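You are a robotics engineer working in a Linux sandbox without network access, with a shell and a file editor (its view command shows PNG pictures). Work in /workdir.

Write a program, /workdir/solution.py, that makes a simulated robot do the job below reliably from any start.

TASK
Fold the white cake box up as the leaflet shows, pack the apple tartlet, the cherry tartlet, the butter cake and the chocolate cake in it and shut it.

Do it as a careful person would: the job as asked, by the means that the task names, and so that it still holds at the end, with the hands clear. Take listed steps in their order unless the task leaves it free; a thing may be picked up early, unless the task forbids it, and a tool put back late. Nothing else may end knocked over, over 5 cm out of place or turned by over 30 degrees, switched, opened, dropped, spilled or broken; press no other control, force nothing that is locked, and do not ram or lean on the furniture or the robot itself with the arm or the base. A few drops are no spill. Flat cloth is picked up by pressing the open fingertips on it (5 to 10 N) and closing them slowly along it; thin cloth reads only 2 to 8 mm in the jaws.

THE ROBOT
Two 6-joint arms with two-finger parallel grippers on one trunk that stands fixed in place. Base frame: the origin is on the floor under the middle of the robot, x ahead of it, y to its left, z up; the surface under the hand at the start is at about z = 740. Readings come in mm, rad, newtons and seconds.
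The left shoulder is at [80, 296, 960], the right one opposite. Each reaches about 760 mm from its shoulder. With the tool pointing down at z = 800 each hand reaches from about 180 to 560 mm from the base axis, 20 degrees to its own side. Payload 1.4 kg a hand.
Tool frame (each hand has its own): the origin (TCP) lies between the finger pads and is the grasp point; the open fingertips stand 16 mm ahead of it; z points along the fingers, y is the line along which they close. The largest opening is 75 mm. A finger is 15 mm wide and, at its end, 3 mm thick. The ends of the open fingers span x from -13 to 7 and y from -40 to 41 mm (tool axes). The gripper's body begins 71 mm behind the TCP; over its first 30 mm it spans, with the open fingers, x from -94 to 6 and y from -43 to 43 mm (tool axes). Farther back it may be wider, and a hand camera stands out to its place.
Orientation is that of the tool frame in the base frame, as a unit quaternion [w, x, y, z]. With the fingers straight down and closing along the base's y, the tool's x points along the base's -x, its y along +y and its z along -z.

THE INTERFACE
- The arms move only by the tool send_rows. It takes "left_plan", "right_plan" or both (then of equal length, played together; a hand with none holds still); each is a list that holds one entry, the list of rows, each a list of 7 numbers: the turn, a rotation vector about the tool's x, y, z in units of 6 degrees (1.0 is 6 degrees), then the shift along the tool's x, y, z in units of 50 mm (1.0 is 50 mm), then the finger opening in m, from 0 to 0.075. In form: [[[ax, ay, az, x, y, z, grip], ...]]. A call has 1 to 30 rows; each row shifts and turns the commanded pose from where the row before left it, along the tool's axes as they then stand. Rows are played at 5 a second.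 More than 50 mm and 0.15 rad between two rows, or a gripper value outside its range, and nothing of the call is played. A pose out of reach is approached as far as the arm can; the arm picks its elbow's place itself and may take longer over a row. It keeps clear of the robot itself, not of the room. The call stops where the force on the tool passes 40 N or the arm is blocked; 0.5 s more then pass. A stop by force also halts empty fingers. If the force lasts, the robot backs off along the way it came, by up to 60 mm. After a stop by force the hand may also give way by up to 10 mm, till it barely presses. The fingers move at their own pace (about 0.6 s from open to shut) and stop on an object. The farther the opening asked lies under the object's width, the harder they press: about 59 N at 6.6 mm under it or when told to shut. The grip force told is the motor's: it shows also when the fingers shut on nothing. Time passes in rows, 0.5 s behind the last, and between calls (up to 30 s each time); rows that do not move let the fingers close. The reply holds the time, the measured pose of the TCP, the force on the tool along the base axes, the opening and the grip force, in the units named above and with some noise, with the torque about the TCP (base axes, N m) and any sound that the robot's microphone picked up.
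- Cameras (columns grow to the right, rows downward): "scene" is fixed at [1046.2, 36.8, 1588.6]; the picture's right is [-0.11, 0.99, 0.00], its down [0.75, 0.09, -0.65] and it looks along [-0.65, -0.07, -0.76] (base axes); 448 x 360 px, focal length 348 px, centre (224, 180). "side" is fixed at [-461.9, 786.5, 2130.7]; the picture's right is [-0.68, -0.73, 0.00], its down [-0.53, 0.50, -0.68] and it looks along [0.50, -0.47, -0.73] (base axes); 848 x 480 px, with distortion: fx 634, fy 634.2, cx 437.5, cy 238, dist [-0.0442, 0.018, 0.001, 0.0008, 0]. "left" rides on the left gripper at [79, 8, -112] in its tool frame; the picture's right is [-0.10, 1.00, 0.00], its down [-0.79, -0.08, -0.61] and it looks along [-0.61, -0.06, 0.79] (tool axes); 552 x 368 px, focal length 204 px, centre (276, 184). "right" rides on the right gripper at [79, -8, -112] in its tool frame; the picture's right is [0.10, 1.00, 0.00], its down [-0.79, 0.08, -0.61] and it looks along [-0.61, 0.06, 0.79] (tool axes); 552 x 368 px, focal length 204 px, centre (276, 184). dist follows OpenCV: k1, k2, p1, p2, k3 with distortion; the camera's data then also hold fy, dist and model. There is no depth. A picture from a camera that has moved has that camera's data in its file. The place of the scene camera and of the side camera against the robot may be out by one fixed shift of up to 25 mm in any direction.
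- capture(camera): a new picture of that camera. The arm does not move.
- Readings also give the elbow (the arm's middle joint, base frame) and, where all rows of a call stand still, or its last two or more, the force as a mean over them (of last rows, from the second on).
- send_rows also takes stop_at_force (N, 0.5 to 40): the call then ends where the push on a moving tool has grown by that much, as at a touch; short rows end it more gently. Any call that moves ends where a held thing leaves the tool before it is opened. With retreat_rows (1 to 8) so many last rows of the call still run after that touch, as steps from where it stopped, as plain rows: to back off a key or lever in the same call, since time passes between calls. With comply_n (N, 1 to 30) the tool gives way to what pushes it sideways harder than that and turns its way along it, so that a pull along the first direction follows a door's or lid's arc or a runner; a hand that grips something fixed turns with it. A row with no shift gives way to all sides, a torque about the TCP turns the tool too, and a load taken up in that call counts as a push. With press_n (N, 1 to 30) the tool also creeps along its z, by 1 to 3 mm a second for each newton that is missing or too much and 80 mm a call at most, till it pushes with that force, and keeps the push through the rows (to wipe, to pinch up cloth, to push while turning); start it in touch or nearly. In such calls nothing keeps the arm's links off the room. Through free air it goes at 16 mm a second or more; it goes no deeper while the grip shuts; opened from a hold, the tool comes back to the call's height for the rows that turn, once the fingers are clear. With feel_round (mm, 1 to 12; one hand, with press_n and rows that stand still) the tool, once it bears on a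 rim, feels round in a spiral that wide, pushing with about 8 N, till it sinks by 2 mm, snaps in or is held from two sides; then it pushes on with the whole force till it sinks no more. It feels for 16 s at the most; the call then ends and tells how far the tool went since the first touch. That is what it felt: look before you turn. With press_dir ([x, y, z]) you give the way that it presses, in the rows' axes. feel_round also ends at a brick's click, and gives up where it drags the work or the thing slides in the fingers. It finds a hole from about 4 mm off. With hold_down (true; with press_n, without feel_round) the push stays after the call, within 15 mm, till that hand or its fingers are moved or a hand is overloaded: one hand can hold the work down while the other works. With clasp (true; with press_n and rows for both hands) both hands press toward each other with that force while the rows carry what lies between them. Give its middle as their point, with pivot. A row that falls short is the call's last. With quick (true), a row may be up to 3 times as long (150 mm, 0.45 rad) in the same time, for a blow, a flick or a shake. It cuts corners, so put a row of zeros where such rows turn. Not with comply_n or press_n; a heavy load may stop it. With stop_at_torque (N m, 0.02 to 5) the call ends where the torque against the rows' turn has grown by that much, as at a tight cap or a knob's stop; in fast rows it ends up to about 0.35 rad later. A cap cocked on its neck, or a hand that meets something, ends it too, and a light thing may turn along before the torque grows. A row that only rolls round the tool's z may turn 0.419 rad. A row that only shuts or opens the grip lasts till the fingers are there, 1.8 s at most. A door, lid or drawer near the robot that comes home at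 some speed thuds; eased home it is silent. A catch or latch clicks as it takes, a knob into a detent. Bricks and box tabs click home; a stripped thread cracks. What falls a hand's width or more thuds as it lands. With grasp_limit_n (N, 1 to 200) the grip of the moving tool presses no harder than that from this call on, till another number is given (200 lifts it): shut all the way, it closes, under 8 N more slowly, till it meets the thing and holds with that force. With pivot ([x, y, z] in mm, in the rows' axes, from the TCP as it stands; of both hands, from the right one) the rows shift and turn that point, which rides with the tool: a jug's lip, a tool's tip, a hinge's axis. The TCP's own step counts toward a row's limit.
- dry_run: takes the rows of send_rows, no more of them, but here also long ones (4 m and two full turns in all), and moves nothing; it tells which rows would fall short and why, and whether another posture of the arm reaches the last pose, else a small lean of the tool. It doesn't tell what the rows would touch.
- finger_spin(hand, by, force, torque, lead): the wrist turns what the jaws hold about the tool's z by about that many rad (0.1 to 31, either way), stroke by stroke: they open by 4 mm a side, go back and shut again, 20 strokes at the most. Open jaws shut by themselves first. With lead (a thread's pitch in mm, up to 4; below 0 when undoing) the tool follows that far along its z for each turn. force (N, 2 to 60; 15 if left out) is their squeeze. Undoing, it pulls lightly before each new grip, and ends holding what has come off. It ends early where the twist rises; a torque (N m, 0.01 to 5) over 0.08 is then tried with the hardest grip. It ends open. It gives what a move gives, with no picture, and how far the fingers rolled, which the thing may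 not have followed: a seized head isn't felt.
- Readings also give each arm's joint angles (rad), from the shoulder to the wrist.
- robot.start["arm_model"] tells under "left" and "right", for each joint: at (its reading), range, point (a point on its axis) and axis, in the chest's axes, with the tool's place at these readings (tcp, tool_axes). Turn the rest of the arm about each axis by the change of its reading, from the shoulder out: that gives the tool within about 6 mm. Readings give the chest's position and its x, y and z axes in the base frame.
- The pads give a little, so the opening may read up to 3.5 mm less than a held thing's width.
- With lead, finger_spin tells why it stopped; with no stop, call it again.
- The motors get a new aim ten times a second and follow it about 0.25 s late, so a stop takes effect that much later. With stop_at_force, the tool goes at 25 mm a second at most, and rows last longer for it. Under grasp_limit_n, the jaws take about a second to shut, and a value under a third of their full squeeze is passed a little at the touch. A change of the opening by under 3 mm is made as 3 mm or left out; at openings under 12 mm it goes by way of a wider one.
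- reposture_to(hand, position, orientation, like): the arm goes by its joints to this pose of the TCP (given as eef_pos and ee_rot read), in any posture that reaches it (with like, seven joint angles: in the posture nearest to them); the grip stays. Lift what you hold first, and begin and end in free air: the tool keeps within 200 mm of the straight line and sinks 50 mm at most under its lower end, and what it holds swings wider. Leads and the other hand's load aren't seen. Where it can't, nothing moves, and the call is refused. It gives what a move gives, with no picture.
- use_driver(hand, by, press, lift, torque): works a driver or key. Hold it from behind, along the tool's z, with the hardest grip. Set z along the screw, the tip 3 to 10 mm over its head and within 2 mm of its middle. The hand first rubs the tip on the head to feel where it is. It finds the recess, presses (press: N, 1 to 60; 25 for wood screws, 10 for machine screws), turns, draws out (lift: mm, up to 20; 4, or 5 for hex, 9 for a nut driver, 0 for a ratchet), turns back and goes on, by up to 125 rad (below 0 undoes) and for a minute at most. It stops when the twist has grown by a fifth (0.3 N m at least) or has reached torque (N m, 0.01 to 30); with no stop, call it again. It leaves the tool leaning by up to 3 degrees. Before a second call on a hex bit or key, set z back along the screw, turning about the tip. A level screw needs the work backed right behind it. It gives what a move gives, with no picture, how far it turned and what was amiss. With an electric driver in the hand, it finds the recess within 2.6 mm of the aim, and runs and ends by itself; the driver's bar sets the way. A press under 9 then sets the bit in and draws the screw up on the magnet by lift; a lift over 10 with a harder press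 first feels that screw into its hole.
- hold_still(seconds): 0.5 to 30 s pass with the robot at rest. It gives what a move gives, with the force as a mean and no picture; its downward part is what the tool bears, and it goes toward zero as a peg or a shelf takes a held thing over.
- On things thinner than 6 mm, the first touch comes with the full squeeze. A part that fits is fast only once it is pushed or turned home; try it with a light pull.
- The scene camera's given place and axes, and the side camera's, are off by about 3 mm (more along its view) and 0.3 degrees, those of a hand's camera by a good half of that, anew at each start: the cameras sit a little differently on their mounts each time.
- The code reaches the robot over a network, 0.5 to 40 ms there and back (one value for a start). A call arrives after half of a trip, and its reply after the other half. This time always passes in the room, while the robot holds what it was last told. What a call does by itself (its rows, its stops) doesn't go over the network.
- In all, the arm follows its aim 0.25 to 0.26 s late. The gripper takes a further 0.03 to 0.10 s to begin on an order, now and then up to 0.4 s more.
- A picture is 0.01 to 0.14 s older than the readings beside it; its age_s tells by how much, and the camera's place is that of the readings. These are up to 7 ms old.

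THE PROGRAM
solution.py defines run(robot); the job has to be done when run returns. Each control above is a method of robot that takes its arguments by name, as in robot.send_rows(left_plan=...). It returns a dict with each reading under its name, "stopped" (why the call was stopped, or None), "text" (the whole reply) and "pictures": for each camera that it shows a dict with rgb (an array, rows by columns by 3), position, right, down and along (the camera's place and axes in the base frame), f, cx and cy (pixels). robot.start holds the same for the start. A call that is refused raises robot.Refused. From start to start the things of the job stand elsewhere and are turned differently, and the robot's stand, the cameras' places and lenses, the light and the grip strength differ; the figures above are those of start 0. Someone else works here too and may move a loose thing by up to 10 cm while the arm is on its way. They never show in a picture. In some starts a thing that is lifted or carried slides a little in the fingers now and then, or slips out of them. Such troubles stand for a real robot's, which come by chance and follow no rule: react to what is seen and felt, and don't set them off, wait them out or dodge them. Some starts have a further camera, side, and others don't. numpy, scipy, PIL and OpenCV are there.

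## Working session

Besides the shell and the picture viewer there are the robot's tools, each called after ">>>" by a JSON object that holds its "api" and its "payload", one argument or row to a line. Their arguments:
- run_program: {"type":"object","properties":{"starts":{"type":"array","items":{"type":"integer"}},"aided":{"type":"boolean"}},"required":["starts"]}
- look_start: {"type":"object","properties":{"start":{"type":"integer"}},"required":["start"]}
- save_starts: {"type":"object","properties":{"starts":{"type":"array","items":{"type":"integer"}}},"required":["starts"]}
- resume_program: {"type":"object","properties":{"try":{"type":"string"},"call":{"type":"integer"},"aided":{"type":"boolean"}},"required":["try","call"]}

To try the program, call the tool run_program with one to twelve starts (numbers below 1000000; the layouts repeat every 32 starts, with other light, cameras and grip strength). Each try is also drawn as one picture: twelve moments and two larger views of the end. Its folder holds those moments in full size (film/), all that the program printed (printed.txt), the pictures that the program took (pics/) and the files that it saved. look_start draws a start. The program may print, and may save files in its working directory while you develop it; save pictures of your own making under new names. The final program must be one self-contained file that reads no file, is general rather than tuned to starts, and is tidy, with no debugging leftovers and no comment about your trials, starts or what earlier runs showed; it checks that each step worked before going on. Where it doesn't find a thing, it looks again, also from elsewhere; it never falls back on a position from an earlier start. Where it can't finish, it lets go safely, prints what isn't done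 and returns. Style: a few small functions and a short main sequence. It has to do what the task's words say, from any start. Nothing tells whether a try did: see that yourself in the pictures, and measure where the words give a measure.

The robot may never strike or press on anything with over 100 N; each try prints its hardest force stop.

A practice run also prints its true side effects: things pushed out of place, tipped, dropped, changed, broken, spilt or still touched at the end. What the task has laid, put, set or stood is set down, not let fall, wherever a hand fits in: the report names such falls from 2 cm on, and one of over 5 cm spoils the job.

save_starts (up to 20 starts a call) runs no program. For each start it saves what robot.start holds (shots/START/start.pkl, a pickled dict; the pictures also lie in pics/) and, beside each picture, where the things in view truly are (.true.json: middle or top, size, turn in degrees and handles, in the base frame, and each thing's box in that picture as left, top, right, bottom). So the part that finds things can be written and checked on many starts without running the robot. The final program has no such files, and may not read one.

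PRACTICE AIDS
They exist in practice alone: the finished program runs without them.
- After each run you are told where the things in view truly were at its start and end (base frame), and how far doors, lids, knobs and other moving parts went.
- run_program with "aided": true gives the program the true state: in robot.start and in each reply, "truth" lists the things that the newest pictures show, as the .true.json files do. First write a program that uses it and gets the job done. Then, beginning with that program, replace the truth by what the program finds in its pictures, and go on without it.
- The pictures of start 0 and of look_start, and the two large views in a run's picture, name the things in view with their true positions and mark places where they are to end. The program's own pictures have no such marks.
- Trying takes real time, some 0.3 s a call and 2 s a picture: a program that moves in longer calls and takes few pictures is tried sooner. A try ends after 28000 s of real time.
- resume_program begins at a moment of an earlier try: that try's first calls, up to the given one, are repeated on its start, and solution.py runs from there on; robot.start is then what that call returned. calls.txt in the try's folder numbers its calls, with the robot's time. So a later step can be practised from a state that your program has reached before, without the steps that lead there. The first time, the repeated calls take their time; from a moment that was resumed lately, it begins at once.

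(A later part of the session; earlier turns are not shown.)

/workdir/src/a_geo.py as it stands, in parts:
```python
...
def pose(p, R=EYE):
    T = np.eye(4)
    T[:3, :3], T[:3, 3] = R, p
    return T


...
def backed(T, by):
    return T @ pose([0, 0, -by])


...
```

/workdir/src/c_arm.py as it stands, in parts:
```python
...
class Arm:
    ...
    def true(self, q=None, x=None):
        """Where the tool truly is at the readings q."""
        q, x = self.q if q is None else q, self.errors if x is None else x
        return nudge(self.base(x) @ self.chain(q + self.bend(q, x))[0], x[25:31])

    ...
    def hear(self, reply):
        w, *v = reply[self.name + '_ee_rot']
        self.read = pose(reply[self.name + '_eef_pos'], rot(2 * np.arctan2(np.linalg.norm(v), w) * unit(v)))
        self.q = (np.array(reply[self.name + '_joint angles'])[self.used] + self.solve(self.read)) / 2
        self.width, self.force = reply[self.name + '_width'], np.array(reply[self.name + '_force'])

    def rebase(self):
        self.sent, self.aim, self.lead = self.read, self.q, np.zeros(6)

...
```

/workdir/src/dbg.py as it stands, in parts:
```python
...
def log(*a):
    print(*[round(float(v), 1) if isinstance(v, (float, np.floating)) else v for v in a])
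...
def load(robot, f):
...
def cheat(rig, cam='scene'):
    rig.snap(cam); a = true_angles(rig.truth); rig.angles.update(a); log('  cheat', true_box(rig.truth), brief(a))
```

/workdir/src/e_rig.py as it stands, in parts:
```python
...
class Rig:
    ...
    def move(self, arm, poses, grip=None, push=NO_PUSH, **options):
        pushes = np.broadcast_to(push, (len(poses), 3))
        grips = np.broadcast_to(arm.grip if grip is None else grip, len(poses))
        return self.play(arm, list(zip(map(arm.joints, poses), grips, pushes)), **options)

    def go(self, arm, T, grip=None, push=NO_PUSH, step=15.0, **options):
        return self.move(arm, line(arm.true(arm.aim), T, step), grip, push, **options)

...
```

```bash
cd /workdir && cat src/a_geo.py src/b_box.py src/c_arm.py
```

```text
import itertools

import cv2
import numpy as np

# Lengths are in mm, angles in degrees (joints: rad), forces in N. Poses are 4 x 4 matrices.
TABLE = 740.0
X, Y, Z = EYE = np.eye(3)
DOWN = np.diag([-1.0, 1, -1])
TIP = np.array([1.0, 0, 16])


class Trouble(Exception):
    """A step did not work out."""


def rot(v):
    return cv2.Rodrigues(np.asarray(v, float))[0]


def rotvec(R):
    return cv2.Rodrigues(np.ascontiguousarray(R))[0].ravel()


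def turn(axis, degrees):
    return rot(np.radians(degrees) * np.asarray(axis, float))


def pose(p, R=EYE):
    T = np.eye(4)
    T[:3, :3], T[:3, 3] = R, p
    return T


def on_table(x, y, yaw=0):
    return pose([x, y, TABLE], turn(Z, yaw))


def swing(point, axis, degrees):
    """The motion that turns about an axis through a point."""
    R = turn(axis, degrees)
    return pose((EYE - R) @ point, R)


def inv(T):
    return pose(-T[:3, :3].T @ T[:3, 3], T[:3, :3].T)


def apply(T, points):
    return np.asarray(points) @ T[:3, :3].T + T[:3, 3]


def nudge(T, v):
    return T @ pose(v[:3], rot(np.radians(v[3:6])))


def gap(A, B):
    """The nudge that takes pose A to pose B."""
    D = inv(A) @ B
    return np.r_[D[:3, 3], np.degrees(rotvec(D[:3, :3]))]


def line(A, B, step=15.0, angle=5.0):
    d = gap(A, B)
    n = int(max(np.linalg.norm(d[:3]) / step, np.linalg.norm(d[3:]) / angle)) + 1
    return [nudge(A, d * (k + 1) / n) for k in range(n)]


def square(M):
    u, _, vt = np.linalg.svd(np.array(M, float))
    return u @ vt


def unit(v):
    return np.asarray(v, float) / np.linalg.norm(v)


def wrap(degrees):
    return (degrees + 180) % 360 - 180


def tool_at(place, R, tip=TIP):
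    """The tool's pose with orientation R and its point tip at the place given."""
    return pose(np.asarray(place, float) - R @ tip, R)


def backed(T, by):
    return T @ pose([0, 0, -by])


def block(T, low, high):
    """An obstacle: the cuboid between two corners in the frame T."""
    low, high = np.array(low, float), np.array(high, float)
    return np.c_[inv(T @ pose((low + high) / 2))[:3], (high - low) / 2]


def room(balls, blocks):
    """Least distance between balls (x, y, z, radius) and blocks."""
    blocks = np.reshape(blocks, (-1, 3, 5))
    d = np.abs(blocks[:, :, :3] @ balls[:, :3].T + blocks[:, :, 3:4]) - blocks[:, :, 4:]
    return (np.linalg.norm(np.maximum(d, 0), axis=1) + np.minimum(d.max(1), 0) - balls[:, 3]).min(initial=1e3)


def apart(a, b):
    """Least distance between two sets of balls."""
    return (np.linalg.norm(a[:, None, :3] - b[:, :3], axis=2) - a[:, 3:] - b[:, 3]).min()


# The blank in its own frame: origin under the middle of the floor, x to the right side, y to the lid.
def mirrored(half):
    return half + [(-x, y) for x, y in half[::-1]]


def blank():
    """Each panel's parent, a point and the axis of its crease, and its outline."""
    panels = {
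        'floor': (None, None, None, mirrored([(86.5, -74), (86.5, 74)])),
        'front': ('floor', -74 * Y, -X, mirrored([(86.5, -121), (86.5, -74)])),
        'top': ('front', -121 * Y, -X, mirrored([(83.5, -128), (83.5, -121)])),
        'inner': ('top', -128 * Y, -X, mirrored([(30, -171.5), (31, -174.5), (64, -174.5), (65, -171.5), (81.3, -171.5), (83.7, -128)])),
        'back': ('floor', 74 * Y, X, mirrored([(86.5, 74), (86.5, 120.7)])),
        'lid': ('back', 120.7 * Y, X, mirrored([(83, 120.7), (83, 259)])),
        'flap': ('lid', 259 * Y, X, mirrored([(77.5, 259), (66, 297.5)])),
    }
    for hand, s in SIGN.items():
        side = hand + ' side'
        for name, parent, point, axis, outline in (
            (side, 'floor', s * 86.5 * X, -s * Y, [(86.5, -70.7), (134, -70.7), (134, 70.7), (86.5, 70.7)]),
            (hand + ' front ear', side, -70.7 * Y, -X, [(88.5, -129.5), (122, -129.5), (132, -111), (132, -70.7), (88.5, -70.7)]),
            (hand + ' back ear', side, 70.7 * Y, X, [(89, 70.7), (132, 70.7), (132, 105), (122, 124), (89, 124)]),
            (hand + ' wing', 'lid', s * 82 * X, -s * Y, [(82, 124.5), (98, 133.5), (111, 150), (121.5, 170), (121.5, 237), (82, 252)]),
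        ):
            panels[name] = parent, point, axis, [(s * x, y) for x, y in outline][::s]
    return panels


SIGN = {'right': 1, 'left': -1}
OPPOSITE = {'right': 'left', 'left': 'right'}
PANELS = blank()
SLOTS = [[(s * 47.5 + a, -67 + b) for a, b in ((-18.3, -2.2), (-18.3, 2.2), (18.3, 2.2), (18.3, -2.2))] for s in (1, -1)]
SKIN = 1.5
MOVES = 'dx', 'dy', 'lift', 'spin', 'roll', 'pitch'


def panel_poses(box, state):
    """A state holds the creases' angles, and how the floor is moved from its place: dx, dy, lift, spin, roll (right end up), pitch (back end up)."""
    dx, dy, lift, spin, roll, pitch = (state.get(key, 0) for key in MOVES)
    poses = {'floor': box @ pose([dx, dy, lift + SKIN], turn(Z, spin)) @ swing(-86.5 * np.sign(roll) * X, -Y, roll) @ swing(-74 * np.sign(pitch) * Y, X, pitch)}
    for name, (parent, point, axis, _) in PANELS.items():
        if parent:
            poses[name] = poses[parent] @ swing(point, axis, state.get(name, 0))
    return poses


def sweep(*stops, step=5.0):
    """The states on the way through the stops; each stop names only what changes."""
    states = [stops[0]]
    for stop in stops[1:]:
        last = states[-1]
        change = {key: stop[key] - last.get(key, 0) for key in stop}
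        n = int(max(abs(by) / (3 if key in MOVES[:3] else 1) for key, by in change.items()) / step) + 1
        states += [{**last, **{key: stop[key] - by * (n - 1 - k) / n for key, by in change.items()}} for k in range(n)]
    return states


def panel_blocks(box, angles):
    return {name: block(T, [*np.min(PANELS[name][3], 0), -SKIN], [*np.max(PANELS[name][3], 0), SKIN])
            for name, T in panel_poses(box, angles).items()}


def finger_balls():
    balls = []
    for h, thick in ((1, 2.2), (8, 3.7), (16, 5.4), (25, 7.3), (35, 9.5), (47, 15), (60, 23), (72, 28)):
        for x in np.linspace(6 - thick / 2, min(-4 - h, 30 - 1.6 * h) + thick / 2, 2 + h // 14):
            balls += [(x, s * thick / 2, 16 - h, thick / 2) for s in (1, -1)]
    return np.array(balls)


FINGERS = finger_balls()
HAND = np.array([(79, 0, -112, 24), (42, 0, -115, 12), (12, 0, -115, 12), (-44, 0, -110, 32), (-44, 0, -140, 32)]
                + [(x, y, -82, 17) for x in (-78, -44, -10) for y in (-28, 0, 28)], float)
STAND = [block(np.eye(4), (-90, -430, 790), (165, 430, 851)), block(np.eye(4), (-120, -80, 0), (60, 80, 1600))]


class Arm:
    """One arm: its kinematics, how far it truly is from its readings, and the rows that steer it."""

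    # The unknown errors: joint offsets, sag per N m, play of the wrist, gain of two joints, base pose,
    # camera mount, and what is left over at a single picture.
    SPREAD = np.r_[1, 1.5, 1.5, 2.5, 2.5, 4, 0.07, 0.1, 0.3, 0.4, 0.3, 1.0, 0.5, 4, 4, 4, 0.6, 1, 0.3, np.repeat([1.7, 0.2, 0.9, 0.2], 3)]
    TYPICAL = np.r_[np.zeros(6), 0.03, 0.05, 0.5, 0.5, 0.25, np.zeros(20)]
    STIFFNESS = np.array([80, 80, 80, 10, 10, 10])
    MASS = np.array([0, 1.5, 1.0, 0.47, 0.37, 0.55])
    FRICTION = np.radians([0.18, 0.7, 0.5, 0.33, 0.38, 0.42])
    DROOP = np.radians([0, 0.3, -0.3, 0, 0, 0])

    def __init__(self, start, name):
        model = start['arm_model'][name]
        self.name = name
        self.used = [i for i, a in enumerate(model['axis']) if np.any(a)]
        chest = pose(start['chest position'], square(start['chest axes']).T)
        self.at, self.range, point, axis = (np.array(model[k], float)[self.used] for k in ('at', 'range', 'point', 'axis'))
        self.point, self.axis = apply(chest, point), np.array([chest[:3, :3] @ unit(a) for a in axis])
        self.point[4] = self.point[5] + self.axis[5] * (self.axis[5] @ (self.point[4] - self.point[5]))
        self.tool = chest @ pose(model['tcp'], square(model['tool_axes']).T)
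        self.errors = self.TYPICAL.copy()
        self.hear(start)
        self.rebase()
        self.grip = self.width

    def chain(self, q):
        """The tool's pose as it is read, and the joints' places and axes."""
        R, p, points, axes = EYE, np.zeros(3), np.zeros((6, 3)), np.zeros((6, 3))
        for i in range(6):
            points[i], axes[i] = R @ self.point[i] + p, R @ self.axis[i]
            R = R @ rot(self.axis[i] * (q[i] - self.at[i]))
            p = points[i] - R @ self.point[i]
        return pose(p, R) @ self.tool, points, axes

    def solve(self, T):
        """The joint angles for a pose, not checked against their ranges."""
        across, bend, roll = self.axis[[1, 4, 5]]
        out = np.cross(across, Z)
        flat = lambda v: complex(v @ out, v[2])
        M = T @ inv(self.tool)
        wrist = apply(M, self.point[4]) - self.point[0]
        yaw = np.angle(complex(wrist @ out, wrist @ across))
        R = rot(-yaw * Z) @ M[:3, :3]
        tilt = np.arccos(np.clip(R @ roll @ across, -1, 1)) - np.arccos(roll @ across)
        tilt *= -np.sign(np.cross(bend, roll) @ across)
        pitch = np.angle(flat(rot(tilt * bend) @ roll) / flat(R @ roll))
        rest = rot(-tilt * bend) @ rot(-pitch * across) @ R
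        spin = np.arctan2(np.cross(bend, rest @ bend) @ roll, bend @ rest @ bend)
        shoulder, upper, fore, last = (flat(v) for v in np.diff(self.point[:5], axis=0))
        reach = flat(rot(-yaw * Z) @ wrist) - shoulder - last * np.exp(-1j * pitch)
        elbow = np.arccos(np.clip((abs(reach) ** 2 - abs(upper) ** 2 - abs(fore) ** 2) / (2 * abs(upper * fore)), -1, 1))
        fold = elbow + np.angle(fore / upper)
        lift = np.angle((upper + fore * np.exp(-1j * fold)) / reach)
        return np.radians(wrap(np.degrees(self.at + [yaw * self.axis[0, 2], lift, fold, pitch - lift - fold, tilt, spin])))

    def slack(self, q):
        """Degrees left to the nearest joint limit or to a stretched elbow."""
        return np.degrees(min((q - self.range[:, 0]).min(), (self.range[:, 1] - q).min(), q[2] - 0.45))

    def bend(self, q, x):
        """How far the joints truly are from their readings q, given the errors x."""
        T, points, axes = self.chain(q)
        middles = np.r_[(points[:-1] + points[1:]) / 2, [apply(T, [-40, 0, -100])]]
        arms = np.cumsum((self.MASS[:, None] * middles)[::-1], 0)[::-1] - np.cumsum(self.MASS[::-1])[::-1, None] * points
        load = 9.81e-3 * (arms[:, 0] * axes[:, 1] - arms[:, 1] * axes[:, 0])
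        d = x[:6].copy()
        d[1:5] += x[6:10] * load[1:5]
        d[3] += x[10] * np.tanh(load[3] / 0.05)
        d[[0, 4]] += x[11:13] * (q[[0, 4]] - [0.5, 1.57])
        return np.radians(d)

    def base(self, x):
        return nudge(pose(self.point[0]), x[13:19]) @ pose(-self.point[0])

    def true(self, q=None, x=None):
        """Where the tool truly is at the readings q."""
        q, x = self.q if q is None else q, self.errors if x is None else x
        return nudge(self.base(x) @ self.chain(q + self.bend(q, x))[0], x[25:31])

    def joints(self, T):
        """The readings at which the tool truly is at T."""
        x = self.errors
        real = self.solve(inv(self.base(x)) @ T @ inv(nudge(np.eye(4), x[25:31])))
        return real - self.bend(real, x)

    def balls(self, q, width, T=None):
        """The fingers, and the rest of the arm, as balls."""
        T, points = self.true(q) if T is None else T, self.chain(q)[1]
        fingers = FINGERS[:, :3] + np.sign(FINGERS[:, 1:2]) * Y * width / 2
        links = np.r_[points[4:5], np.linspace(points[3], points[2], 6), np.linspace(points[2], points[1], 6)[1:]]
        return (np.c_[apply(T, fingers), FINGERS[:, 3]],
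                np.r_[np.c_[apply(T, HAND[:, :3]), HAND[:, 3]], np.c_[links, np.full(len(links), 40)]])

    def hear(self, reply):
        w, *v = reply[self.name + '_ee_rot']
        self.read = pose(reply[self.name + '_eef_pos'], rot(2 * np.arctan2(np.linalg.norm(v), w) * unit(v)))
        self.q = (np.array(reply[self.name + '_joint angles'])[self.used] + self.solve(self.read)) / 2
        self.width, self.force = reply[self.name + '_width'], np.array(reply[self.name + '_force'])

    def rebase(self):
        self.sent, self.aim, self.lead = self.read, self.q, np.zeros(6)

    def row(self, q, grip, push):
        """The row that takes the joints to q. It leads them by what friction holds back and by what makes the tips push as asked."""
        T, points, axes = self.chain(q)
        give = np.cross(axes, apply(T, TIP) - points) @ push / 1000 / self.STIFFNESS
        self.lead = np.clip(self.lead + (q - self.aim) / 0.006, -1, 1)
        self.aim, self.grip = q, grip
        d = gap(self.sent, self.chain(np.clip(q + self.lead * self.FRICTION - self.DROOP + give, *self.range.T))[0])
        d /= max(1, np.linalg.norm(d[:3]) / 49, np.linalg.norm(d[3:]) / 8.5)
        self.sent = nudge(self.sent, d)
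        return [*map(float, d[3:] / 6), *map(float, d[:3] / 50), float(np.clip(grip, 0, 75) / 1000)]
```

```bash
cd /workdir && cat src/d_vis.py src/e_rig.py src/dbg.py
```

```text
def camera_pose(pic):
    return pose(pic['position'], square([pic['right'], pic['down'], pic['along']]).T)
def pixels(pic, d):
    z = np.maximum(d[..., 2], 5.0)
    x, y = d[..., 0] / z, d[..., 1] / z
    if 'dist' in pic:
        k1, k2, p1, p2, k3 = pic['dist']
        r = np.minimum(x * x + y * y, 3.0)
        g = 1 + k1 * r + k2 * r * r + k3 * r ** 3
        x, y = x * g + 2 * p1 * x * y + p2 * (r + 2 * x * x), y * g + p1 * (r + 2 * y * y) + 2 * p2 * x * y
    return np.stack([pic['f'] * x + pic['cx'] - 0.5, pic.get('fy', pic['f']) * y + pic['cy'] - 0.5], -1)
def rim(outline, step=4.0):
    pts, outs = [], []
    P = np.array(outline, float)
    for a, b in zip(P, np.roll(P, -1, 0)):
        n = int(np.linalg.norm(b - a) / step)
        for k in range(n):
            pts.append([*(a + (b - a) * (k + 0.5) / n), 0])
            outs.append([*((b - a) / np.linalg.norm(b - a)), 0])
    return np.array(pts), np.array(outs)
RIMS = {n: rim(p[3]) for n, p in PANELS.items()}
RIMS['floor'] = tuple(np.vstack(z) for z in zip(RIMS['floor'], *map(rim, SLOTS)))
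def sample(img, uv):
    uv = uv.astype(np.float32)
    return cv2.remap(img, uv[..., 0], uv[..., 1], cv2.INTER_LINEAR, borderMode=cv2.BORDER_REPLICATE)
def silhouette(pic, V, angles):
    """Mask of the box seen by a camera; V takes box coordinates to the camera's."""
    mask = np.zeros(pic['rgb'].shape[:2], np.uint8)
    for name, T in panel_poses(np.eye(4), angles).items():
        for z in (-1.5, 0, 1.5):
            rings = [PANELS[name][3]] + (SLOTS if name == 'floor' else [])
            polys = [np.clip(pixels(pic, apply(V @ T, [(x, y, z) for x, y in r])), -2e4, 2e4) for r in rings]
            cv2.fillPoly(mask, [np.int32(p * 8) for p in polys], 255, shift=3)
    return mask
def outline_points(pic, V, angles):
    """Points of the panels' rims that lie on the box's silhouette: panel, place in it, outward direction in the picture."""
    mask = silhouette(pic, V, angles)
    h, w = mask.shape
    found = []
    for name, T in panel_poses(np.eye(4), angles).items():
        P, along = RIMS[name]
        for z in (1.5, -1.5):
            Q = P + [0, 0, z]
            d = apply(V @ T, Q)
            uv = pixels(pic, d)
            t = pixels(pic, apply(V @ T, Q + along)) - uv
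            t /= np.linalg.norm(t, axis=1)[:, None] + 1e-9
            n = np.c_[t[:, 1], -t[:, 0]]
            n *= np.sign(np.sum(n * (uv - pixels(pic, apply(V @ T, Q - np.cross(along, [0, 0, 1]) - [0, 0, 0.0]))), 1))[:, None]
            other = pixels(pic, apply(V @ T, P - [0, 0, z]))
            ok = (d[:, 2] > 30) & np.all((uv > 4) & (uv < [w - 5, h - 5]), 1) & (np.sum(n * (uv - other), 1) >= 0)
            ok &= sample(mask, (uv + 2.2 * n)[None])[0] < 60
            if ok.any():
                found.append((name, Q[ok], n[ok], z))
    return found
def find_edges(img, uv, n, reach):
    """Offset along each normal of the best step from white card to blue table, and whether there is one."""
    t = np.arange(-reach - 3, reach + 3.01, 0.5)
    c = sample(img, uv[:, None] + n[:, None] * t[None, :, None])
    inner, outer = c[:, :-12], c[:, 12:]
    blue = lambda v: np.log((v[..., 2] + 8) / (v[..., 0] + 8))
    slope = c[:, 5:-7, 0] - c[:, 7:-5, 0]
    ok = (blue(outer) - blue(inner) > 0.15) & (inner[..., 0] > 1.15 * outer[..., 0]) & (outer[..., 2] > 0.25 * inner[..., 2]) & (inner[..., 2] > 0.75 * inner[..., 0]) & (inner[..., 0] > 60)
    score = np.where(ok, slope, 0) * (1 - 0.5 * (t[6:-6] / reach) ** 2)
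    k = np.clip(score.argmax(1), 1, score.shape[1] - 2)
    i = np.arange(len(k))
    a, b, d = slope[i, k - 1], slope[i, k], slope[i, k + 1]
    fine = np.clip(0.25 * (a - d) / np.minimum(a - 2 * b + d, -1e-3), -0.5, 0.5)
    return t[6 + k] + fine, score[i, k] > 6
def fit_outline(pic, C, cover, angles, free, reaches):
    """Lay the model's outline on the picture's. C is the camera's pose in box coordinates, cover its covariance, free the spread of hinges to be measured."""
    img = cv2.GaussianBlur(pic['rgb'].astype(np.float32), (0, 0), 0.7)
    prior = np.diag(np.r_[np.zeros(6), 1 / np.square(list(free.values()))])
    prior[:6, :6] = np.linalg.inv(cover)
    x = np.zeros(len(prior))
    state = lambda x: (inv(nudge(C, x)), {**angles, **{n: angles.get(n, 0) + a for n, a in zip(free, x[6:])}})
    for reach in reaches:
        pts = outline_points(pic, *state(x))
        if not pts: return None
        def where(x):
            V, a = state(x); Ts = panel_poses(np.eye(4), a)
            return np.vstack([pixels(pic, apply(V @ Ts[name], Q)) for name, Q, _, _ in pts])
        n = np.vstack([p[2] for p in pts]); uv = where(x)
        off, ok = find_edges(img, uv, n, reach)
        if ok.sum() < 20: return None
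        J = np.stack([np.sum((where(x + 0.05 * e) - uv) * n, 1) / 0.05 for e in np.eye(len(x))], 1)
        dx = np.zeros(len(x))
        for k in range(8):
            w = 0.5 * ok / (1 + ((off - J @ dx) / max(0.6, reach / (2 + k))) ** 2)
            H = (J.T * w) @ J + prior
            dx = np.linalg.solve(H, (J.T * w) @ off - prior @ x)
        x = x + dx
    r = off - J @ dx
    return dict(x=x, angles=state(x)[1], cover=np.linalg.inv(H), good=int(np.sum(ok & (np.abs(r) < 1.2))), seen=int(ok.sum()), all=len(ok), r=r, ok=ok, uv=where(x))


NO_PUSH = np.zeros(3)
TOP = block(np.eye(4), (100, -2000, 600), (2000, 2000, TABLE))
AMPLE = 20.0


class Rig:
    """Both arms, what is known of the box and of the things round it, and moves that keep clear of them."""

    def __init__(self, robot):
        self.robot = robot
        self.arms = [Arm(robot.start, name) for name in SIGN]
        self.place, self.angles, self.things = np.zeros(3), {}, {}
        self.cover = np.diag(np.r_[10, 10, 3, Arm.SPREAD, Arm.SPREAD] ** 2)
        self.holder = None
        self.random = np.random.default_rng(0)

    @property
    def box(self):
        return on_table(*self.place)

    def other(self, arm):
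        return self.arms[arm is self.arms[0]]

    def scene(self, without=(), box=None, **angles):
        """The box's panels as blocks, with some creases at other angles."""
        blocks = panel_blocks(self.box if box is None else box, {**self.angles, **angles})
        return np.array(list(blocks.values())), np.array([b for name, b in blocks.items() if name not in without])

    def margin(self, arm, q, width, scene, others, T=None):
        """How freely the arm stands at q, in mm; below 0 it cannot stand there."""
        slack = 2.5 * arm.slack(q)
        if slack < 0:
            return slack - 50
        fingers, body = arm.balls(q, width, T)
        things = [*STAND, *self.things.values()]
        return min(slack, room(body, [TOP, *things, *scene[0]]) - 5, room(fingers, things) - 3, 4 * room(fingers, scene[1]),
                   4 * (min(fingers[:, 2] - fingers[:, 3]) - TABLE + 7), apart(body[:len(HAND)], body[len(HAND) + 3:]) + 10,
                   apart(np.r_[fingers[::3], body], others) - 12 if len(others) else AMPLE)

    def body(self, arm, qs=None, width=None):
        balls = [arm.balls(q, arm.grip if width is None else width) for q in ([arm.aim] if qs is None else qs)]
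        return np.vstack([np.r_[fingers[::3], body] for fingers, body in balls])

    def ranked(self, options, others=(), keep=1, first=None):
        """The best of the options (arm, cost, [(pose, opening, scene)], details), with their scores."""
        best = []
        for option in sorted(options, key=lambda o: o[1]):
            arm, cost, stations = option[:3]
            bar, least = best[-1][0] if len(best) == keep else -np.inf, AMPLE
            for k in range(-1, len(stations) - 1):
                T, width, scene = stations[k]
                if least - cost <= bar or least < 0:
                    break
                least = min(least, self.margin(arm, arm.joints(T), width, scene, others if first is None or 0 <= k < first else (), T))
            if least >= 0 and least - cost > bar:
                best = sorted(best + [(least - cost, option)], key=lambda b: -b[0])[:keep]
        return best

    def play(self, arm, steps, **options):
        """Run through the steps (joint angles, opening, push); tell whether all were played."""
        for first in range(0, len(steps), 30):
            rows = [arm.row(*step) for step in steps[first:first + 30]]
            self.reply = self.robot.send_rows(**{arm.name + '_plan': [rows]}, **options)
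            for each in self.arms:
                each.hear(self.reply)
            short = [self.reply[key] for key in self.reply if 'out of reach' in key]
            if self.reply['stopped'] or short:
                log('STOP', arm.name, self.reply['stopped'], short)
                arm.rebase()
                return False
        return True

    def move(self, arm, poses, grip=None, push=NO_PUSH, **options):
        pushes = np.broadcast_to(push, (len(poses), 3))
        grips = np.broadcast_to(arm.grip if grip is None else grip, len(poses))
        return self.play(arm, list(zip(map(arm.joints, poses), grips, pushes)), **options)

    def go(self, arm, T, grip=None, push=NO_PUSH, step=15.0, **options):
        return self.move(arm, line(arm.true(arm.aim), T, step), grip, push, **options)

    def route(self, arm, goal, width):
        """Joint angles along a free way to the goal: straight if possible, else by way of higher places."""
        scene, others = self.scene(), self.body(self.other(arm))
        margin = lambda q: self.margin(arm, q, width, scene, others)
        ends = [(arm.true(q)[:3, 3], q, margin(q)) for q in (arm.aim, goal)]

        def leg(a, b):
            n = int(max(np.abs(b - a).max() / 0.12, np.abs(b - a)[:5].sum() / 0.16, np.abs(b - a)[:3].sum() / 0.075)) + 1
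            return np.linspace(a, b, n + 1)[1:]

        def free(q):
            at = arm.true(q)[:3, 3]
            return margin(q) >= min(35, *(min(m, 15) - 2 + 0.2 * np.linalg.norm(at - p) for p, _, m in ends), 2.5 * arm.slack(q) - 0.1,
                                    *(apart(b[:len(HAND)], b[len(HAND) + 3:]) + 9 for b in [arm.balls(q, width)[1]]))

        def via(q, reach):
            T = pose(self.random.normal([-0.2 * reach, 0, reach], reach / 3)) @ arm.true(q)
            return arm.joints(nudge(T, np.r_[0, 0, 0, self.random.normal(0, reach / 8, 3)]))

        for attempt in range(150):
            a, b = (via(q, self.random.uniform(40, 90 + 3 * attempt)) for q in (arm.aim, goal))
            stops = [arm.aim, *([], [b], [a], [a, b])[min(attempt, 3)], goal]
            if min(map(arm.slack, stops[1:-1]), default=9) < 3:
                continue
            legs = [leg(*pair) for pair in zip(stops, stops[1:])]
            if all(free(q) for qs in legs for q in qs):
                return [q for qs in legs for q in (*qs, qs[-1])]
        raise Trouble(f'no free way for the {arm.name} arm')

    def travel(self, arm, T, grip=None):
        grip = arm.grip if grip is None else grip
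        if not self.play(arm, [(q, grip, NO_PUSH) for q in self.route(arm, arm.joints(T), grip)]):
            raise Trouble(f'the {arm.name} arm was stopped on its way')

    def park(self, arm):
        self.travel(arm, tool_at([270, -300 * SIGN[arm.name], TABLE + 190], DOWN))

    def snap(self, camera):
        reply = self.robot.capture(camera=camera)
        self.truth = reply.get('truth')
        return reply['pictures'][camera]

    def look(self, arm, moved=(0.5, 0.2), free={}, reaches=(12, 8, 5, 3, 3)):
        pic = self.snap(arm.name)
        n = len(Arm.SPREAD)
        own = np.arange(n) + 3 + n * self.arms.index(arm)
        arm.errors[25:] = 0
        self.cover[own[25:]] = self.cover[:, own[25:]] = 0
        self.cover[own[25:], own[25:]] = Arm.SPREAD[25:] ** 2
        self.cover[:3, :3] += np.diag(np.square([moved[0], moved[0], moved[1]]))
        mount = inv(arm.read) @ camera_pose(pic)

        def camera(x):
            return inv(on_table(*x[:3])) @ nudge(arm.true(x=x[own]) @ mount, x[own[19:25]])

        x = np.r_[self.place, self.arms[0].errors, self.arms[1].errors]
        C = camera(x)
        J = np.zeros((6, len(x)))
        for i in (0, 1, 2, *own):
            J[:, i] = gap(C, camera(x + 0.01 * (np.arange(len(x)) == i))) / 0.01
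        S = J @ self.cover @ J.T
        fit = fit_outline(pic, C, S, self.angles, free, reaches)
        record(self, pic, C, S, free, fit)
        if fit is None or fit['good'] < max(30, 0.6 * fit['seen']):
            return None
        K = self.cover @ J.T @ np.linalg.inv(S)
        new = x + K @ fit['x'][:6]
        new += K @ gap(camera(new), nudge(C, fit['x']))
        self.cover -= K @ (S - fit['cover'][:6, :6]) @ K.T
        self.place, self.arms[0].errors, self.arms[1].errors = new[:3], new[3:3 + n], new[3 + n:]
        self.angles = fit['angles']
        return fit


import pickle
np.set_printoptions(precision=1, suppress=True, linewidth=190)
def log(*a):
    print(*[round(float(v), 1) if isinstance(v, (float, np.floating)) else v for v in a])
NAMES = {'front wall': 'front', 'wall top': 'top', 'inner wall': 'inner', 'back wall': 'back', 'lid flap': 'flap', 'right lid wing': 'right wing', 'left lid wing': 'left wing'}
def true_angles(tr):
    return {NAMES.get(t['name'][15:], t['name'][15:]): t['now'] for t in tr or [] if 'now' in t}
def true_box(tr):
    for t in tr or []:
        if t['name'] == 'white cake box': return np.array([*t['centre'], t['yaw'], t['tilt']])
def brief(a):
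    return ' '.join(''.join(w[0] for w in k.split()) + ('' if ' ' in k else k[1:3]) + f'={v:.1f}' for k, v in a.items() if abs(v) > 0.6)
def record(rig, pic, C, S, free, fit):
    n = rig.robot.calls
    pickle.dump(dict(pic=pic, C=C, S=S, free=free, angles=dict(rig.angles), truth=rig.truth, place=rig.place.copy()), open(f'look{n:03d}.pkl', 'wb'))
    ta = true_angles(rig.truth)
    log(f'  look{n}', *((fit['good'], fit['seen'], fit['all'], fit['x'][:6], ' '.join(f"{k}:{fit['angles'][k]:.1f}/{ta.get(k)}" for k in free)) if fit else ['none']))
def peek(rig, tag, arm, cam=None):
    rig.snap(cam or arm.name); B = inv(rig.box)
    a, c = apply(B @ arm.true(), TIP), apply(B @ arm.true(arm.aim), TIP)
    log(f' {rig.robot.calls}', tag, 'off', a - c, np.degrees(rotvec((B @ arm.true())[:3, :3] @ (B @ arm.true(arm.aim))[:3, :3].T)), 'F', B[:3, :3] @ arm.force, 'w', arm.width, rig.reply[arm.name + '_grip_force'],
        '|', true_box(rig.truth), brief(true_angles(rig.truth)), *[str(v) for k, v in rig.reply.items() if 'sound' in k or 'hear' in k])
def save(rig, name):
    d = {k: v for k, v in rig.__dict__.items() if k not in ('robot', 'reply')}
    d['arms'] = [a.__dict__ for a in rig.arms]; d['holder'] = rig.holder and rig.holder.name
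    d['calls'] = rig.robot.calls
    pickle.dump(d, open(name + '.pkl', 'wb'))
    print('SAVED', name, 'at call', rig.robot.calls)
class Count:
    def __init__(self, robot, n=0):
        self.r, self.calls, self.start, self.Refused = robot, n, robot.start, robot.Refused
    def __getattr__(self, k):
        def f(**kw):
            self.calls += 1
            return getattr(self.r, k)(**kw)
        return f
def load(robot, f):
    d = pickle.load(open('/workdir/runs/' + f + '.pkl', 'rb'))
    rig = Rig.__new__(Rig)
    rig.__dict__.update(d)
    rig.robot = robot and Count(robot, d['calls'])
    rig.arms = []
    for a in d['arms']:
        arm = Arm.__new__(Arm); arm.__dict__.update(a); rig.arms.append(arm)
    rig.holder = {a.name: a for a in rig.arms}.get(d['holder'])
    rig.reply = robot and robot.start
    return rig
def true_things(rig, start):
    import json, glob
    th = {t['name']: t for f in glob.glob(f'/workdir/shots/{start % 32}/pics/*.true.json') for t in json.load(open(f))['things']}
    rig.place = np.array([*th['white cake box']['centre'][:2], th['white cake box']['yaw']])
    for pair in (('apple tartlet', 'cherry tartlet'), ('butter cake', 'chocolate cake')):
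        a, b = (np.array(th[n]['centre'][:2]) for n in pair)
        for n in pair: rig.things[n] = block(on_table(*th[n]['centre'][:2], np.degrees(np.arctan2(*(b - a)[::-1]))), (-26, -26, 0), (26, 26, 28))
        rig.things[pair[0] + ' board'] = block(on_table(*(a + b) / 2, np.degrees(np.arctan2(*(b - a)[::-1]))), (-85, -45, 0), (85, 45, 8))
def cheat(rig, cam='scene'):
    rig.snap(cam); a = true_angles(rig.truth); rig.angles.update(a); log('  cheat', true_box(rig.truth), brief(a))
```

```bash
cd /workdir && cat src/f_ops.py; cat dev/f6.py dev/f5.py; cat tools/b2.sh tools/m.py
```

```text
STRADDLE = 30.0
SPOTS = {'side': [(110, -35), (110, 0), (110, 35)], 'ear': [(110, 102), (116, 104)], 'wing': [(97, 195), (97, 220)],
         'flap': [(-40, 274), (0, 274), (40, 274)], 'inner': [(-50, -146), (0, -146), (50, -146)]}


def facing(normal, along, lean, flip):
    """A tool orientation that closes along normal and points along the other direction, leaned round normal."""
    y = flip * unit(normal)
    z = turn(unit(normal), lean) @ unit(along - y * (y @ along))
    return np.c_[np.cross(y, z), y, z]


FLOOR = list(itertools.product((-62, 0, 62), (-45, 0, 48)))


def presses(rig, arm, scenes, spots):
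    """Ways for the shut fingers to hold the box down at one of the spots."""
    for (x, y), lean, way, yaw in itertools.product(spots, (0, 20, 35), (-45, 0, 45), (-60, 0, 60)):
        if lean or not way:
            spot = apply(rig.box, [x, y, 3])
            home = unit((arm.point[0] - spot) * [1, 1, 0])
            R = turn(turn(Z, way) @ np.cross(Z, home), lean) @ turn(Z, yaw + np.degrees(np.arctan2(-home[1], -home[0]))) @ DOWN
            T = tool_at(spot + 5 * abs(R[2, 0]) * Z, R)
            yield arm, lean / 20, [(pose(45 * Z) @ T, 0, rig.scene())] + [(pose(6 * Z) @ T, 0, scene) for scene in scenes], inv(rig.box) @ T, (x, y)


def let_go(rig):
    arm, rig.holder = rig.holder, None
    if arm:
        rig.go(arm, arm.true(arm.aim))
        rig.go(arm, pose(45 * Z) @ arm.true(arm.aim))
    return arm


def choose(rig, options, what):
    """Pick the best option for one hand, and park the other."""
    best = rig.ranked(options)
    if not best:
        raise Trouble(f'no way to {what}')
    option = best[0][1]
    log('plan', what, option[0].name, best[0][0])
    let_go(rig)
    rig.park(rig.other(option[0]))
    return option


def choose_held(rig, options, what, spots=FLOOR, force=15):
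    """Pick the best option for one hand that leaves room for the other to hold the floor down, and put that hand there."""
    options = list(options)
    whole = lambda scene: (scene[0], scene[0])
    if rig.holder and rig.spot in spots:
        body = rig.body(rig.holder)
        for score, option in rig.ranked([o for o in options if o[0] is not rig.holder], body):
            if score > 8 and min(rig.margin(rig.holder, rig.holder.aim, 0, whole(s[2]), [], pose(6 * Z) @ rig.holder.true(rig.holder.aim)) for s in option[2]) > 5:
                log('plan (same hold)', what, option[0].name, score)
                return option
    best = 0, None, None
    for score, option in rig.ranked(options, keep=12):
        if score > best[0] + 1 or not best[1]:
            arm, _, stations = option[:3]
            swept = rig.body(arm, [arm.joints(s[0]) for s in stations], stations[0][1])
            for other, hold in rig.ranked(presses(rig, rig.other(arm), [whole(s[2]) for s in stations[::2]], spots), swept):
                if not best[1] or min(score, other) > best[0]:
                    best = min(score, other), option, hold
    score, option, hold = best
    if not option:
        raise Trouble(f'no way to {what}')
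    log('plan', what, option[0].name, score, 'hold', hold[4])
    let_go(rig)
    rig.park(option[0])
    holder, G = hold[0], hold[3]
    rig.travel(holder, pose(45 * Z) @ rig.box @ G, 0)
    rig.look(holder)
    T = rig.box @ G
    rig.move(holder, line(holder.true(holder.aim), T, 10) + [T] * 4, push=np.outer([0] * len(line(holder.true(holder.aim), T, 10)) + [0.2, 0.5, 0.8, 1], -force * Z))
    rig.holder, rig.spot = holder, hold[4]
    return option


def viewing(rig, arm, target, distance, yaw):
    """Ways to look at a point from that far, with the hand turned by about yaw from the way to its base."""
    home = unit((arm.point[0] - target) * [1, 1, 0])
    sight, scene = turn(Y, -14) @ Z, rig.scene()
    for lean, more, extra in itertools.product(range(0, 51, 10), (0, -20, 20), (0, 50, 100)):
        R = turn(np.cross(Z, home), lean) @ turn(Z, yaw + more + np.degrees(np.arctan2(-home[1], -home[0]))) @ DOWN
        yield arm, lean / 5 + abs(more) / 10 + extra / 20, [(tool_at(target, R, HAND[0, :3] + (distance + extra) * sight), arm.grip, scene)]


def view(rig, arm, target, distance, yaw=0):
    body = rig.body(rig.other(arm))
    for _, (_, _, stations) in rig.ranked(viewing(rig, arm, target, distance, yaw), body):
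        rig.travel(arm, stations[0][0])
        return True
    return False


def calibrate(rig):
    for arm in rig.arms:
        rig.park(rig.other(arm))
        for distance, yaw in ((300, 0), (220, 55), (220, -55)):
            if view(rig, arm, rig.box[:3, 3], distance, yaw):
                rig.look(arm, reaches=(24, 16, 10, 6, 4, 3))


def tilted(hand, by):
    """The angles with this side's end of the blank raised while the other side stays on the table."""
    return {'roll': SIGN[hand] * by, OPPOSITE[hand] + ' side': by}


def rubbing(rig, panel, edges, states, roll):
    """Ways for the inner face of one finger to take a point of a panel's edge along through the states."""
    width, out = 45, np.cross(Z, PANELS[panel][2])
    frames = [panel_poses(np.eye(4), {**rig.angles, **angles})[panel] for angles in states]
    scenes = {k: rig.scene([panel, *PANELS][:1 if roll > 10 else None], **states[k]) for k in (0, len(states) // 2, -1)}
    for arm, (cost, edge), lean, flip in itertools.product(rig.arms, enumerate(edges), (0, -15, 15, -30, 30), (1, -1)):
        R = facing(np.tan(np.radians(roll)) * Z - out, -Z, lean, flip)
        arc = np.array([apply(F, [*edge, -SKIN]) for F in frames])
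        arc -= (arc[0, 2] - 5 * abs(R[2, 0])) * (Z + np.tan(np.radians(roll)) * out)
        path = [tool_at(p, R, TIP - flip * width / 2 * Y) for p in arc]
        stations = [(pose(14 * out + 30 * Z) @ path[0], 0), (pose(14 * out) @ path[0], 0)] + [(path[k], k) for k in scenes]
        yield arm, abs(lean) / 4 + cost, [(rig.box @ T, width, scenes[k]) for T, k in stations], path, out


def rub(rig, option, pushes, back):
    """Put the fingertip on the table, against the edge, and up the path with the pushes (inward, upward); let the panel down to path[back]."""
    arm, _, stations, path, out = option
    rig.travel(arm, stations[0][0], stations[0][1])
    rig.look(arm)
    box, full = rig.box, pushes[0][0]
    play = lambda rows: rig.move(arm, [box @ pose(off * out + up * Z) @ T for T, off, up, _, _ in rows],
                                 push=[box[:3, :3] @ (lift * Z - press * out) for _, _, _, press, lift in rows])
    play([(path[0], *row) for row in ((13, 18, 0, 0), (12, 9, 0, 0), (12, 4, 0, 0), (12, 1, 0, 0), (11, 0, 0, -1.5), (7, 0, 1, -2), (3, 0, 1.5, -2),
                                      *((0, 0, part * full, -3) for part in (0.35, 0.55, 0.8, 1)))])
    peek(rig, 'edge', arm)
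    play([(T, 0, 0, *push) for T, push in zip(path, pushes)]); peek(rig, 'top', arm)
    down = path[:back:-1]
    play([(T, 0, 0, part * pushes[-1][0], 0) for T, part in zip(down, np.linspace(1, 0.3, len(down)))]); peek(rig, 'down', arm)
    play([(path[back], off, up, 0, 0) for off, up in ((0, 0), (4, -1), (10, -2), (20, -2), (35, 0))]); peek(rig, 'off', arm)
    return arm


def pry(rig, hand):
    s, tilts = SIGN[hand], np.r_[0:6:0.75, 6:43:2]
    options = rubbing(rig, hand + ' side', [(s * 134, y) for y in (20, -20, 50, -50)], [tilted(hand, by) for by in tilts], 8)
    option = choose_held(rig, options, 'pry up the blank', [(-s * 103, y) for y in (0, -35, 35)], 26)
    rub(rig, option, [(7 * np.cos(a) + 1.2 * np.sin(a), 1.2 * np.cos(a) - 7 * np.sin(a)) for a in np.radians(tilts)], 12)


def lift(rig, hand):
    s, side = SIGN[hand], hand + ' side'
    bends = np.arange(rig.angles[side], 66, 2.5)
    options = rubbing(rig, side, [(s * 134, y) for y in (0, -35, 35)], [{side: a} for a in bends], 25)
    option = choose_held(rig, options, 'raise a side', [(x, y) for x, y in FLOOR if x * s >= 0], 26)
    arm = rub(rig, option, list(zip(np.linspace(7, 4, len(bends)), np.linspace(3, 1, len(bends)))), -7)
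    rig.angles[side] = 40
    rig.look(arm, free={side: 12})


def pinching(rig, panel, states, arms=None):
    """Ways to pinch a panel and follow it through the states. The first of them may be a little off its true angle."""
    kind = panel.split()[-1]
    width = STRADDLE + 1.2 * abs(states[0].get(panel, 0) - rig.angles.get(panel, 0))
    picks = [states[k] for k in np.unique(np.linspace(0, len(states) - 1, 6).astype(int))]
    frames = [(panel_poses(rig.box, state)[panel], rig.scene([panel], **state)) for state in picks]
    square_on = np.cross(PANELS[panel][2], Z)
    for arm, (x, y), lean, flip in itertools.product(arms or rig.arms, SPOTS[kind], range(-90, 91, 15), (1, -1)):
        G = tool_at([x * SIGN.get(panel.split()[0], 1), y, 0], facing(Z, square_on, lean, flip))
        stations = [(backed(frames[0][0] @ G, by), width, frames[0][1]) for by in (45, 0)] + [(P @ G, 3, scene) for P, scene in frames]
        yield arm, abs(lean) / 30, stations, panel, G, states


def follow(rig, grasp, *stops):
    arm, _, _, panel, G, _ = grasp
    states = sweep(rig.angles, *stops)
    rig.move(arm, [panel_poses(rig.box, state)[panel] @ G for state in states])
    rig.angles = states[-1]


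def pinch(rig, grasp, free):
    arm, _, stations, panel, G, states = grasp
    ahead = states[0].get(panel, 0) - rig.angles.get(panel, 0)
    rig.travel(arm, *stations[0][:2])
    rig.look(arm, free=free)
    rig.angles[panel] = states[0].get(panel, 0) if ahead else rig.angles.get(panel, 0)
    T = panel_poses(rig.box, rig.angles)[panel] @ G
    rig.move(arm, line(arm.true(arm.aim), backed(T, 35)) + line(backed(T, 35), T, 8))
    rig.move(arm, [T] * 3, 0)
    peek(rig, 'pinched', arm)
    if arm.width < 1:
        raise Trouble(f'missed the {panel}')


def release(rig, arm, width=45):
    T = arm.true(arm.aim)
    rig.move(arm, [T] * 2 + line(T, backed(T, 45)), width)


def crease(rig, grasp, hold=7):
    """Bend the pinched panel as planned, let the crease set, ease it back and let go."""
    arm, _, _, panel, _, states = grasp
    top = states[-1][panel]
    follow(rig, grasp, {panel: top}); peek(rig, 'bent', arm)
    rig.robot.hold_still(seconds=hold)
    follow(rig, grasp, {panel: max(KEEPS * top, states[0].get(panel, 0))})
    release(rig, arm, 60)
    rig.angles[panel] = KEEPS * top


KEEPS = 0.585


def deepest(rig, panel, before, tops, arms=None):
    """Ways to overbend a panel after the states before, the deeper the better."""
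    for top in tops:
        for arm, cost, *rest in pinching(rig, panel, before[:-1] + sweep(before[-1], {panel: top}), arms):
            yield arm, cost + (tops[0] - top), *rest


def fold(rig, panel, tops):
    options = [(arm, cost + ahead / 5, *rest) for ahead in (0, 15, 30)
               for arm, cost, *rest in deepest(rig, panel, [{**rig.angles, panel: rig.angles[panel] + ahead}], tops)]
    grasp = choose(rig, options, 'fold the ' + panel)
    pinch(rig, grasp, {panel: 3})
    crease(rig, grasp)
    rig.look(grasp[0], (5, 3), {panel: 6}); peek(rig, 'folded', grasp[0])


def hand_over(rig, hand):
    """Tip the blank up by its standing side, take the other side in the air and fold it."""
    s, side, wall = SIGN[hand], hand + ' side', OPPOSITE[hand] + ' side'
    rest = rig.angles[wall]
    tipped, down = {'roll': 32 * s, wall: rest - 8}, {'roll': 0, side: 45, wall: rest}
    first = choose(rig, pinching(rig, wall, sweep(rig.angles, tipped)), 'tip the blank up')
    pinch(rig, first, {wall: 3})
    follow(rig, first, tipped); peek(rig, 'tipped', first[0])
    best = rig.ranked(deepest(rig, side, sweep(rig.angles, down), (112, 104), [rig.other(first[0])]), rig.body(first[0]), first=2)
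    second = best[0][1]
    pinch(rig, second, {'roll': 6, wall: 6})
    release(rig, first[0])
    rig.park(first[0]); peek(rig, 'alone', second[0])
    follow(rig, second, down)
    crease(rig, second, 4)
    rig.look(second[0], (6, 3), {side: 6, wall: 4}); peek(rig, 'folded', second[0])


def tucking(rig, ear, top):
    """Ways for one finger to sweep an ear round, till it is squeezed toward its side with the other finger outside."""
    side = PANELS[ear][0]
    s, e = np.sign(np.mean(PANELS[ear][3], 0))
    frame, bends = panel_poses(np.eye(4), rig.angles)[side], np.linspace(rig.angles.get(ear, 0), top, 22)
    scene = rig.scene([ear, side])
    for arm, lean, flip in itertools.product(rig.arms, (0, -12, 12, -24, 24, -36, 36), (1, -1)):
        R = facing(Z, -s * X, lean, flip)
        pusher = np.c_[(FINGERS[:, :3] - TIP) @ R.T, FINGERS[:, 3]][FINGERS[:, 1] * flip > 0]
        pusher = pusher[s * pusher[:, 0] < 22]
        path = []
        for bend, clear in [(bends[0], 12), *((bend, 0) for bend in bends)]:
            H = swing(*PANELS[ear][1:3], bend)
            depth = pusher[:, :3] @ H[:3, 2] + pusher[:, 3]
            touch = np.average(pusher[:, :3], 0, np.exp(depth / 3))
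            tip = apply(H, [s * 110, e * (70.7 + 40), -SKIN - clear - depth.max()]) - H[:3, 1] * (H[:3, 1] @ touch)
            width = np.clip(tip[2] + np.interp(bend, (100, top), (14, SKIN)), 12, 75)
            path.append((frame @ tool_at(tip, R, TIP + flip * width / 2 * Y), width))
        stations = [(pose(45 * Z) @ path[0][0], 12), *path[::4], path[-1]]
        yield arm, abs(lean) / 8, [(rig.box @ T, width, scene) for T, width in stations], path


def tuck(rig, ear, top=152):
    s = np.sign(PANELS[ear][3][0][0])
    arm, _, stations, path = choose_held(rig, tucking(rig, ear, top), 'tuck the ' + ear, [(x, y) for x, y in FLOOR if x * s <= 0], 18)
    rig.travel(arm, *stations[0][:2])
    rig.look(arm, free={PANELS[ear][0]: 2})
    poses, widths = [rig.box @ T for T, _ in path], [width for _, width in path]
    rig.go(arm, poses[0], step=10); peek(rig, 'ready', arm)
    rig.move(arm, poses[:12], widths[:12]); peek(rig, 'half', arm)
    rig.move(arm, poses[12:], widths[12:]); peek(rig, 'squeezed', arm)
    rig.robot.hold_still(seconds=7)
    rig.move(arm, poses[:11:-2], widths[:11:-2])
    rig.go(arm, pose(50 * Z) @ arm.true(arm.aim))
    rig.angles[ear] = KEEPS * top
    rig.look(arm, free={ear: 8, PANELS[ear][0]: 2}); peek(rig, 'tucked', arm)


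def run(robot):
    rig = load(robot, '021_start20/fold')
    hand_over(rig, 'right'); cheat(rig); save(rig, 'sides')
    for side in ('right side', 'left side'):
        fold(rig, side, (150, 143, 135)); cheat(rig); save(rig, side.replace(' ', '_'))
    for ear in ('right front ear', 'right back ear', 'left front ear', 'left back ear'):
        tuck(rig, ear); cheat(rig); save(rig, ear.replace(' ', '_'))
def run(robot):
    rig = load(robot, '019_start20/pinched')
    side = 'left side'; arm = rig.arms[1]
    sweep = lambda a, b: [(rig.box, {side: v}) for v in np.linspace(a, b, int(abs(b - a) / 5) + 2)]
    G = inv(panel_poses(rig.box, rig.angles)[side]) @ arm.true(arm.aim); G[0, 3] -= 5
    follow = lambda states, g=None: rig.move(arm, [panel_poses(box, {**rig.angles, **angles})[side] @ G for box, angles in states], g)
    a = 30
    for top, wait in ((115, 8), (134, 8)):
        follow(sweep(a, top), 0); peek(rig, f'bent {top} {wait}', arm)
        rig.robot.hold_still(seconds=wait)
        follow(sweep(top, 75)); follow(sweep(75, 75), 60); peek(rig, 'open', arm)
        a = true_angles(rig.truth)[side]; follow(sweep(75, a))
    release(rig, arm); rig.angles[side] = a; rig.look(arm, (4, 2), {side: 4}); save(rig, 'fold')
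#!/bin/bash
cd /workdir; cat src/[a-h]_*.py src/dbg.py "$@" > solution.py; python3 -c "import solution"
#!/usr/bin/env python3
# montage: m.py out cols scale files...   (file may be name:l,t,r,b  and/or end with @ to turn 180)
import sys
from PIL import Image, ImageDraw
out,cols,sc=sys.argv[1],int(sys.argv[2]),float(sys.argv[3])
ims=[]
for f in sys.argv[4:]:
    t=f.endswith('@'); f=f.rstrip('@')
    n,_,c=f.partition(':')
    m=Image.open(n).convert('RGB')
    if c: m=m.crop(tuple(map(int,c.split(','))))
    if t: m=m.rotate(180)
    m=m.resize((int(m.width*sc),int(m.height*sc)),Image.LANCZOS)
    ImageDraw.Draw(m).text((3,3),n.split('/')[-1][:-4],fill=(255,255,0))
    ims.append(m)
w=max(m.width for m in ims);h=max(m.height for m in ims)
W=Image.new('RGB',(w*cols,h*((len(ims)+cols-1)//cols)))
for i,m in enumerate(ims): W.paste(m,((i%cols)*w,(i//cols)*h))
W.save('view/'+out+'.png')
```

View /workdir/start0/pics/000_scene.png

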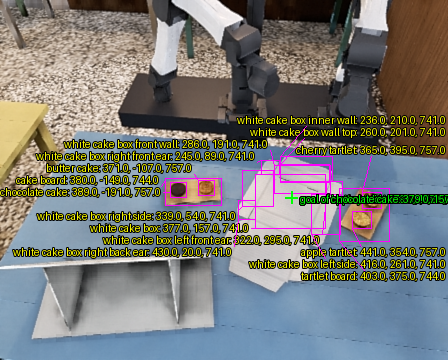

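```bash
cd /workdir && tail -15 runs/022_start20/printed.txt && tail -3 runs/022_start20/calls.txt | cut -c1-200 && cat > dev/g1.py <<'E'
def run(robot):
    rig = load(robot, '021_start20/fold')
    for a in rig.arms: a.hear(robot.start); a.rebase(); a.grip = a.width
    arm = rig.arms[1]; arm.grip = 0
    rig.robot.hold_still(seconds=5); cheat(rig)
    T = arm.true()
    for up in (15, 30, 45, 15, 0):
        rig.go(arm, pose(up * Z) @ T); rig.robot.hold_still(seconds=2); log('up', up); cheat(rig)
    rig.move(arm, [T] * 2, 70); rig.go(arm, backed(T, 50)); cheat(rig)
    rig.robot.hold_still(seconds=5); cheat(rig)
    rig.robot.hold_still(seconds=20); cheat(rig)
E
tools/b2.sh dev/g1.py
```

```text
 107 pinched off [ 3.  -2.  -1.1] [-0.7 -0.3  0. ] F [ 0.5 -1.3  0.7] w 0.0 38.8 | [ 403.   35.  744. -104.    1.] ls=40.3 rs=0.7
Traceback (most recent call last):
  File "solution.py", line 892, in run
    hand_over(rig, 'right'); cheat(rig); save(rig, 'sides')
    ~~~~~~~~~^^^^^^^^^^^^^^
  File "solution.py", line 787, in hand_over
    pinch(rig, second, {'roll': 6, wall: 6})
    ~~~~~^^^^^^^^^^^^^^^^^^^^^^^^^^^^^^^^^^^
  File "solution.py", line 739, in pinch
    raise Trouble(f'missed the {panel}')
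<run_path>.Trouble: missed the right side
105 172.5 s send_rows
106 173.8 s send_rows
107 173.8 s capture
```

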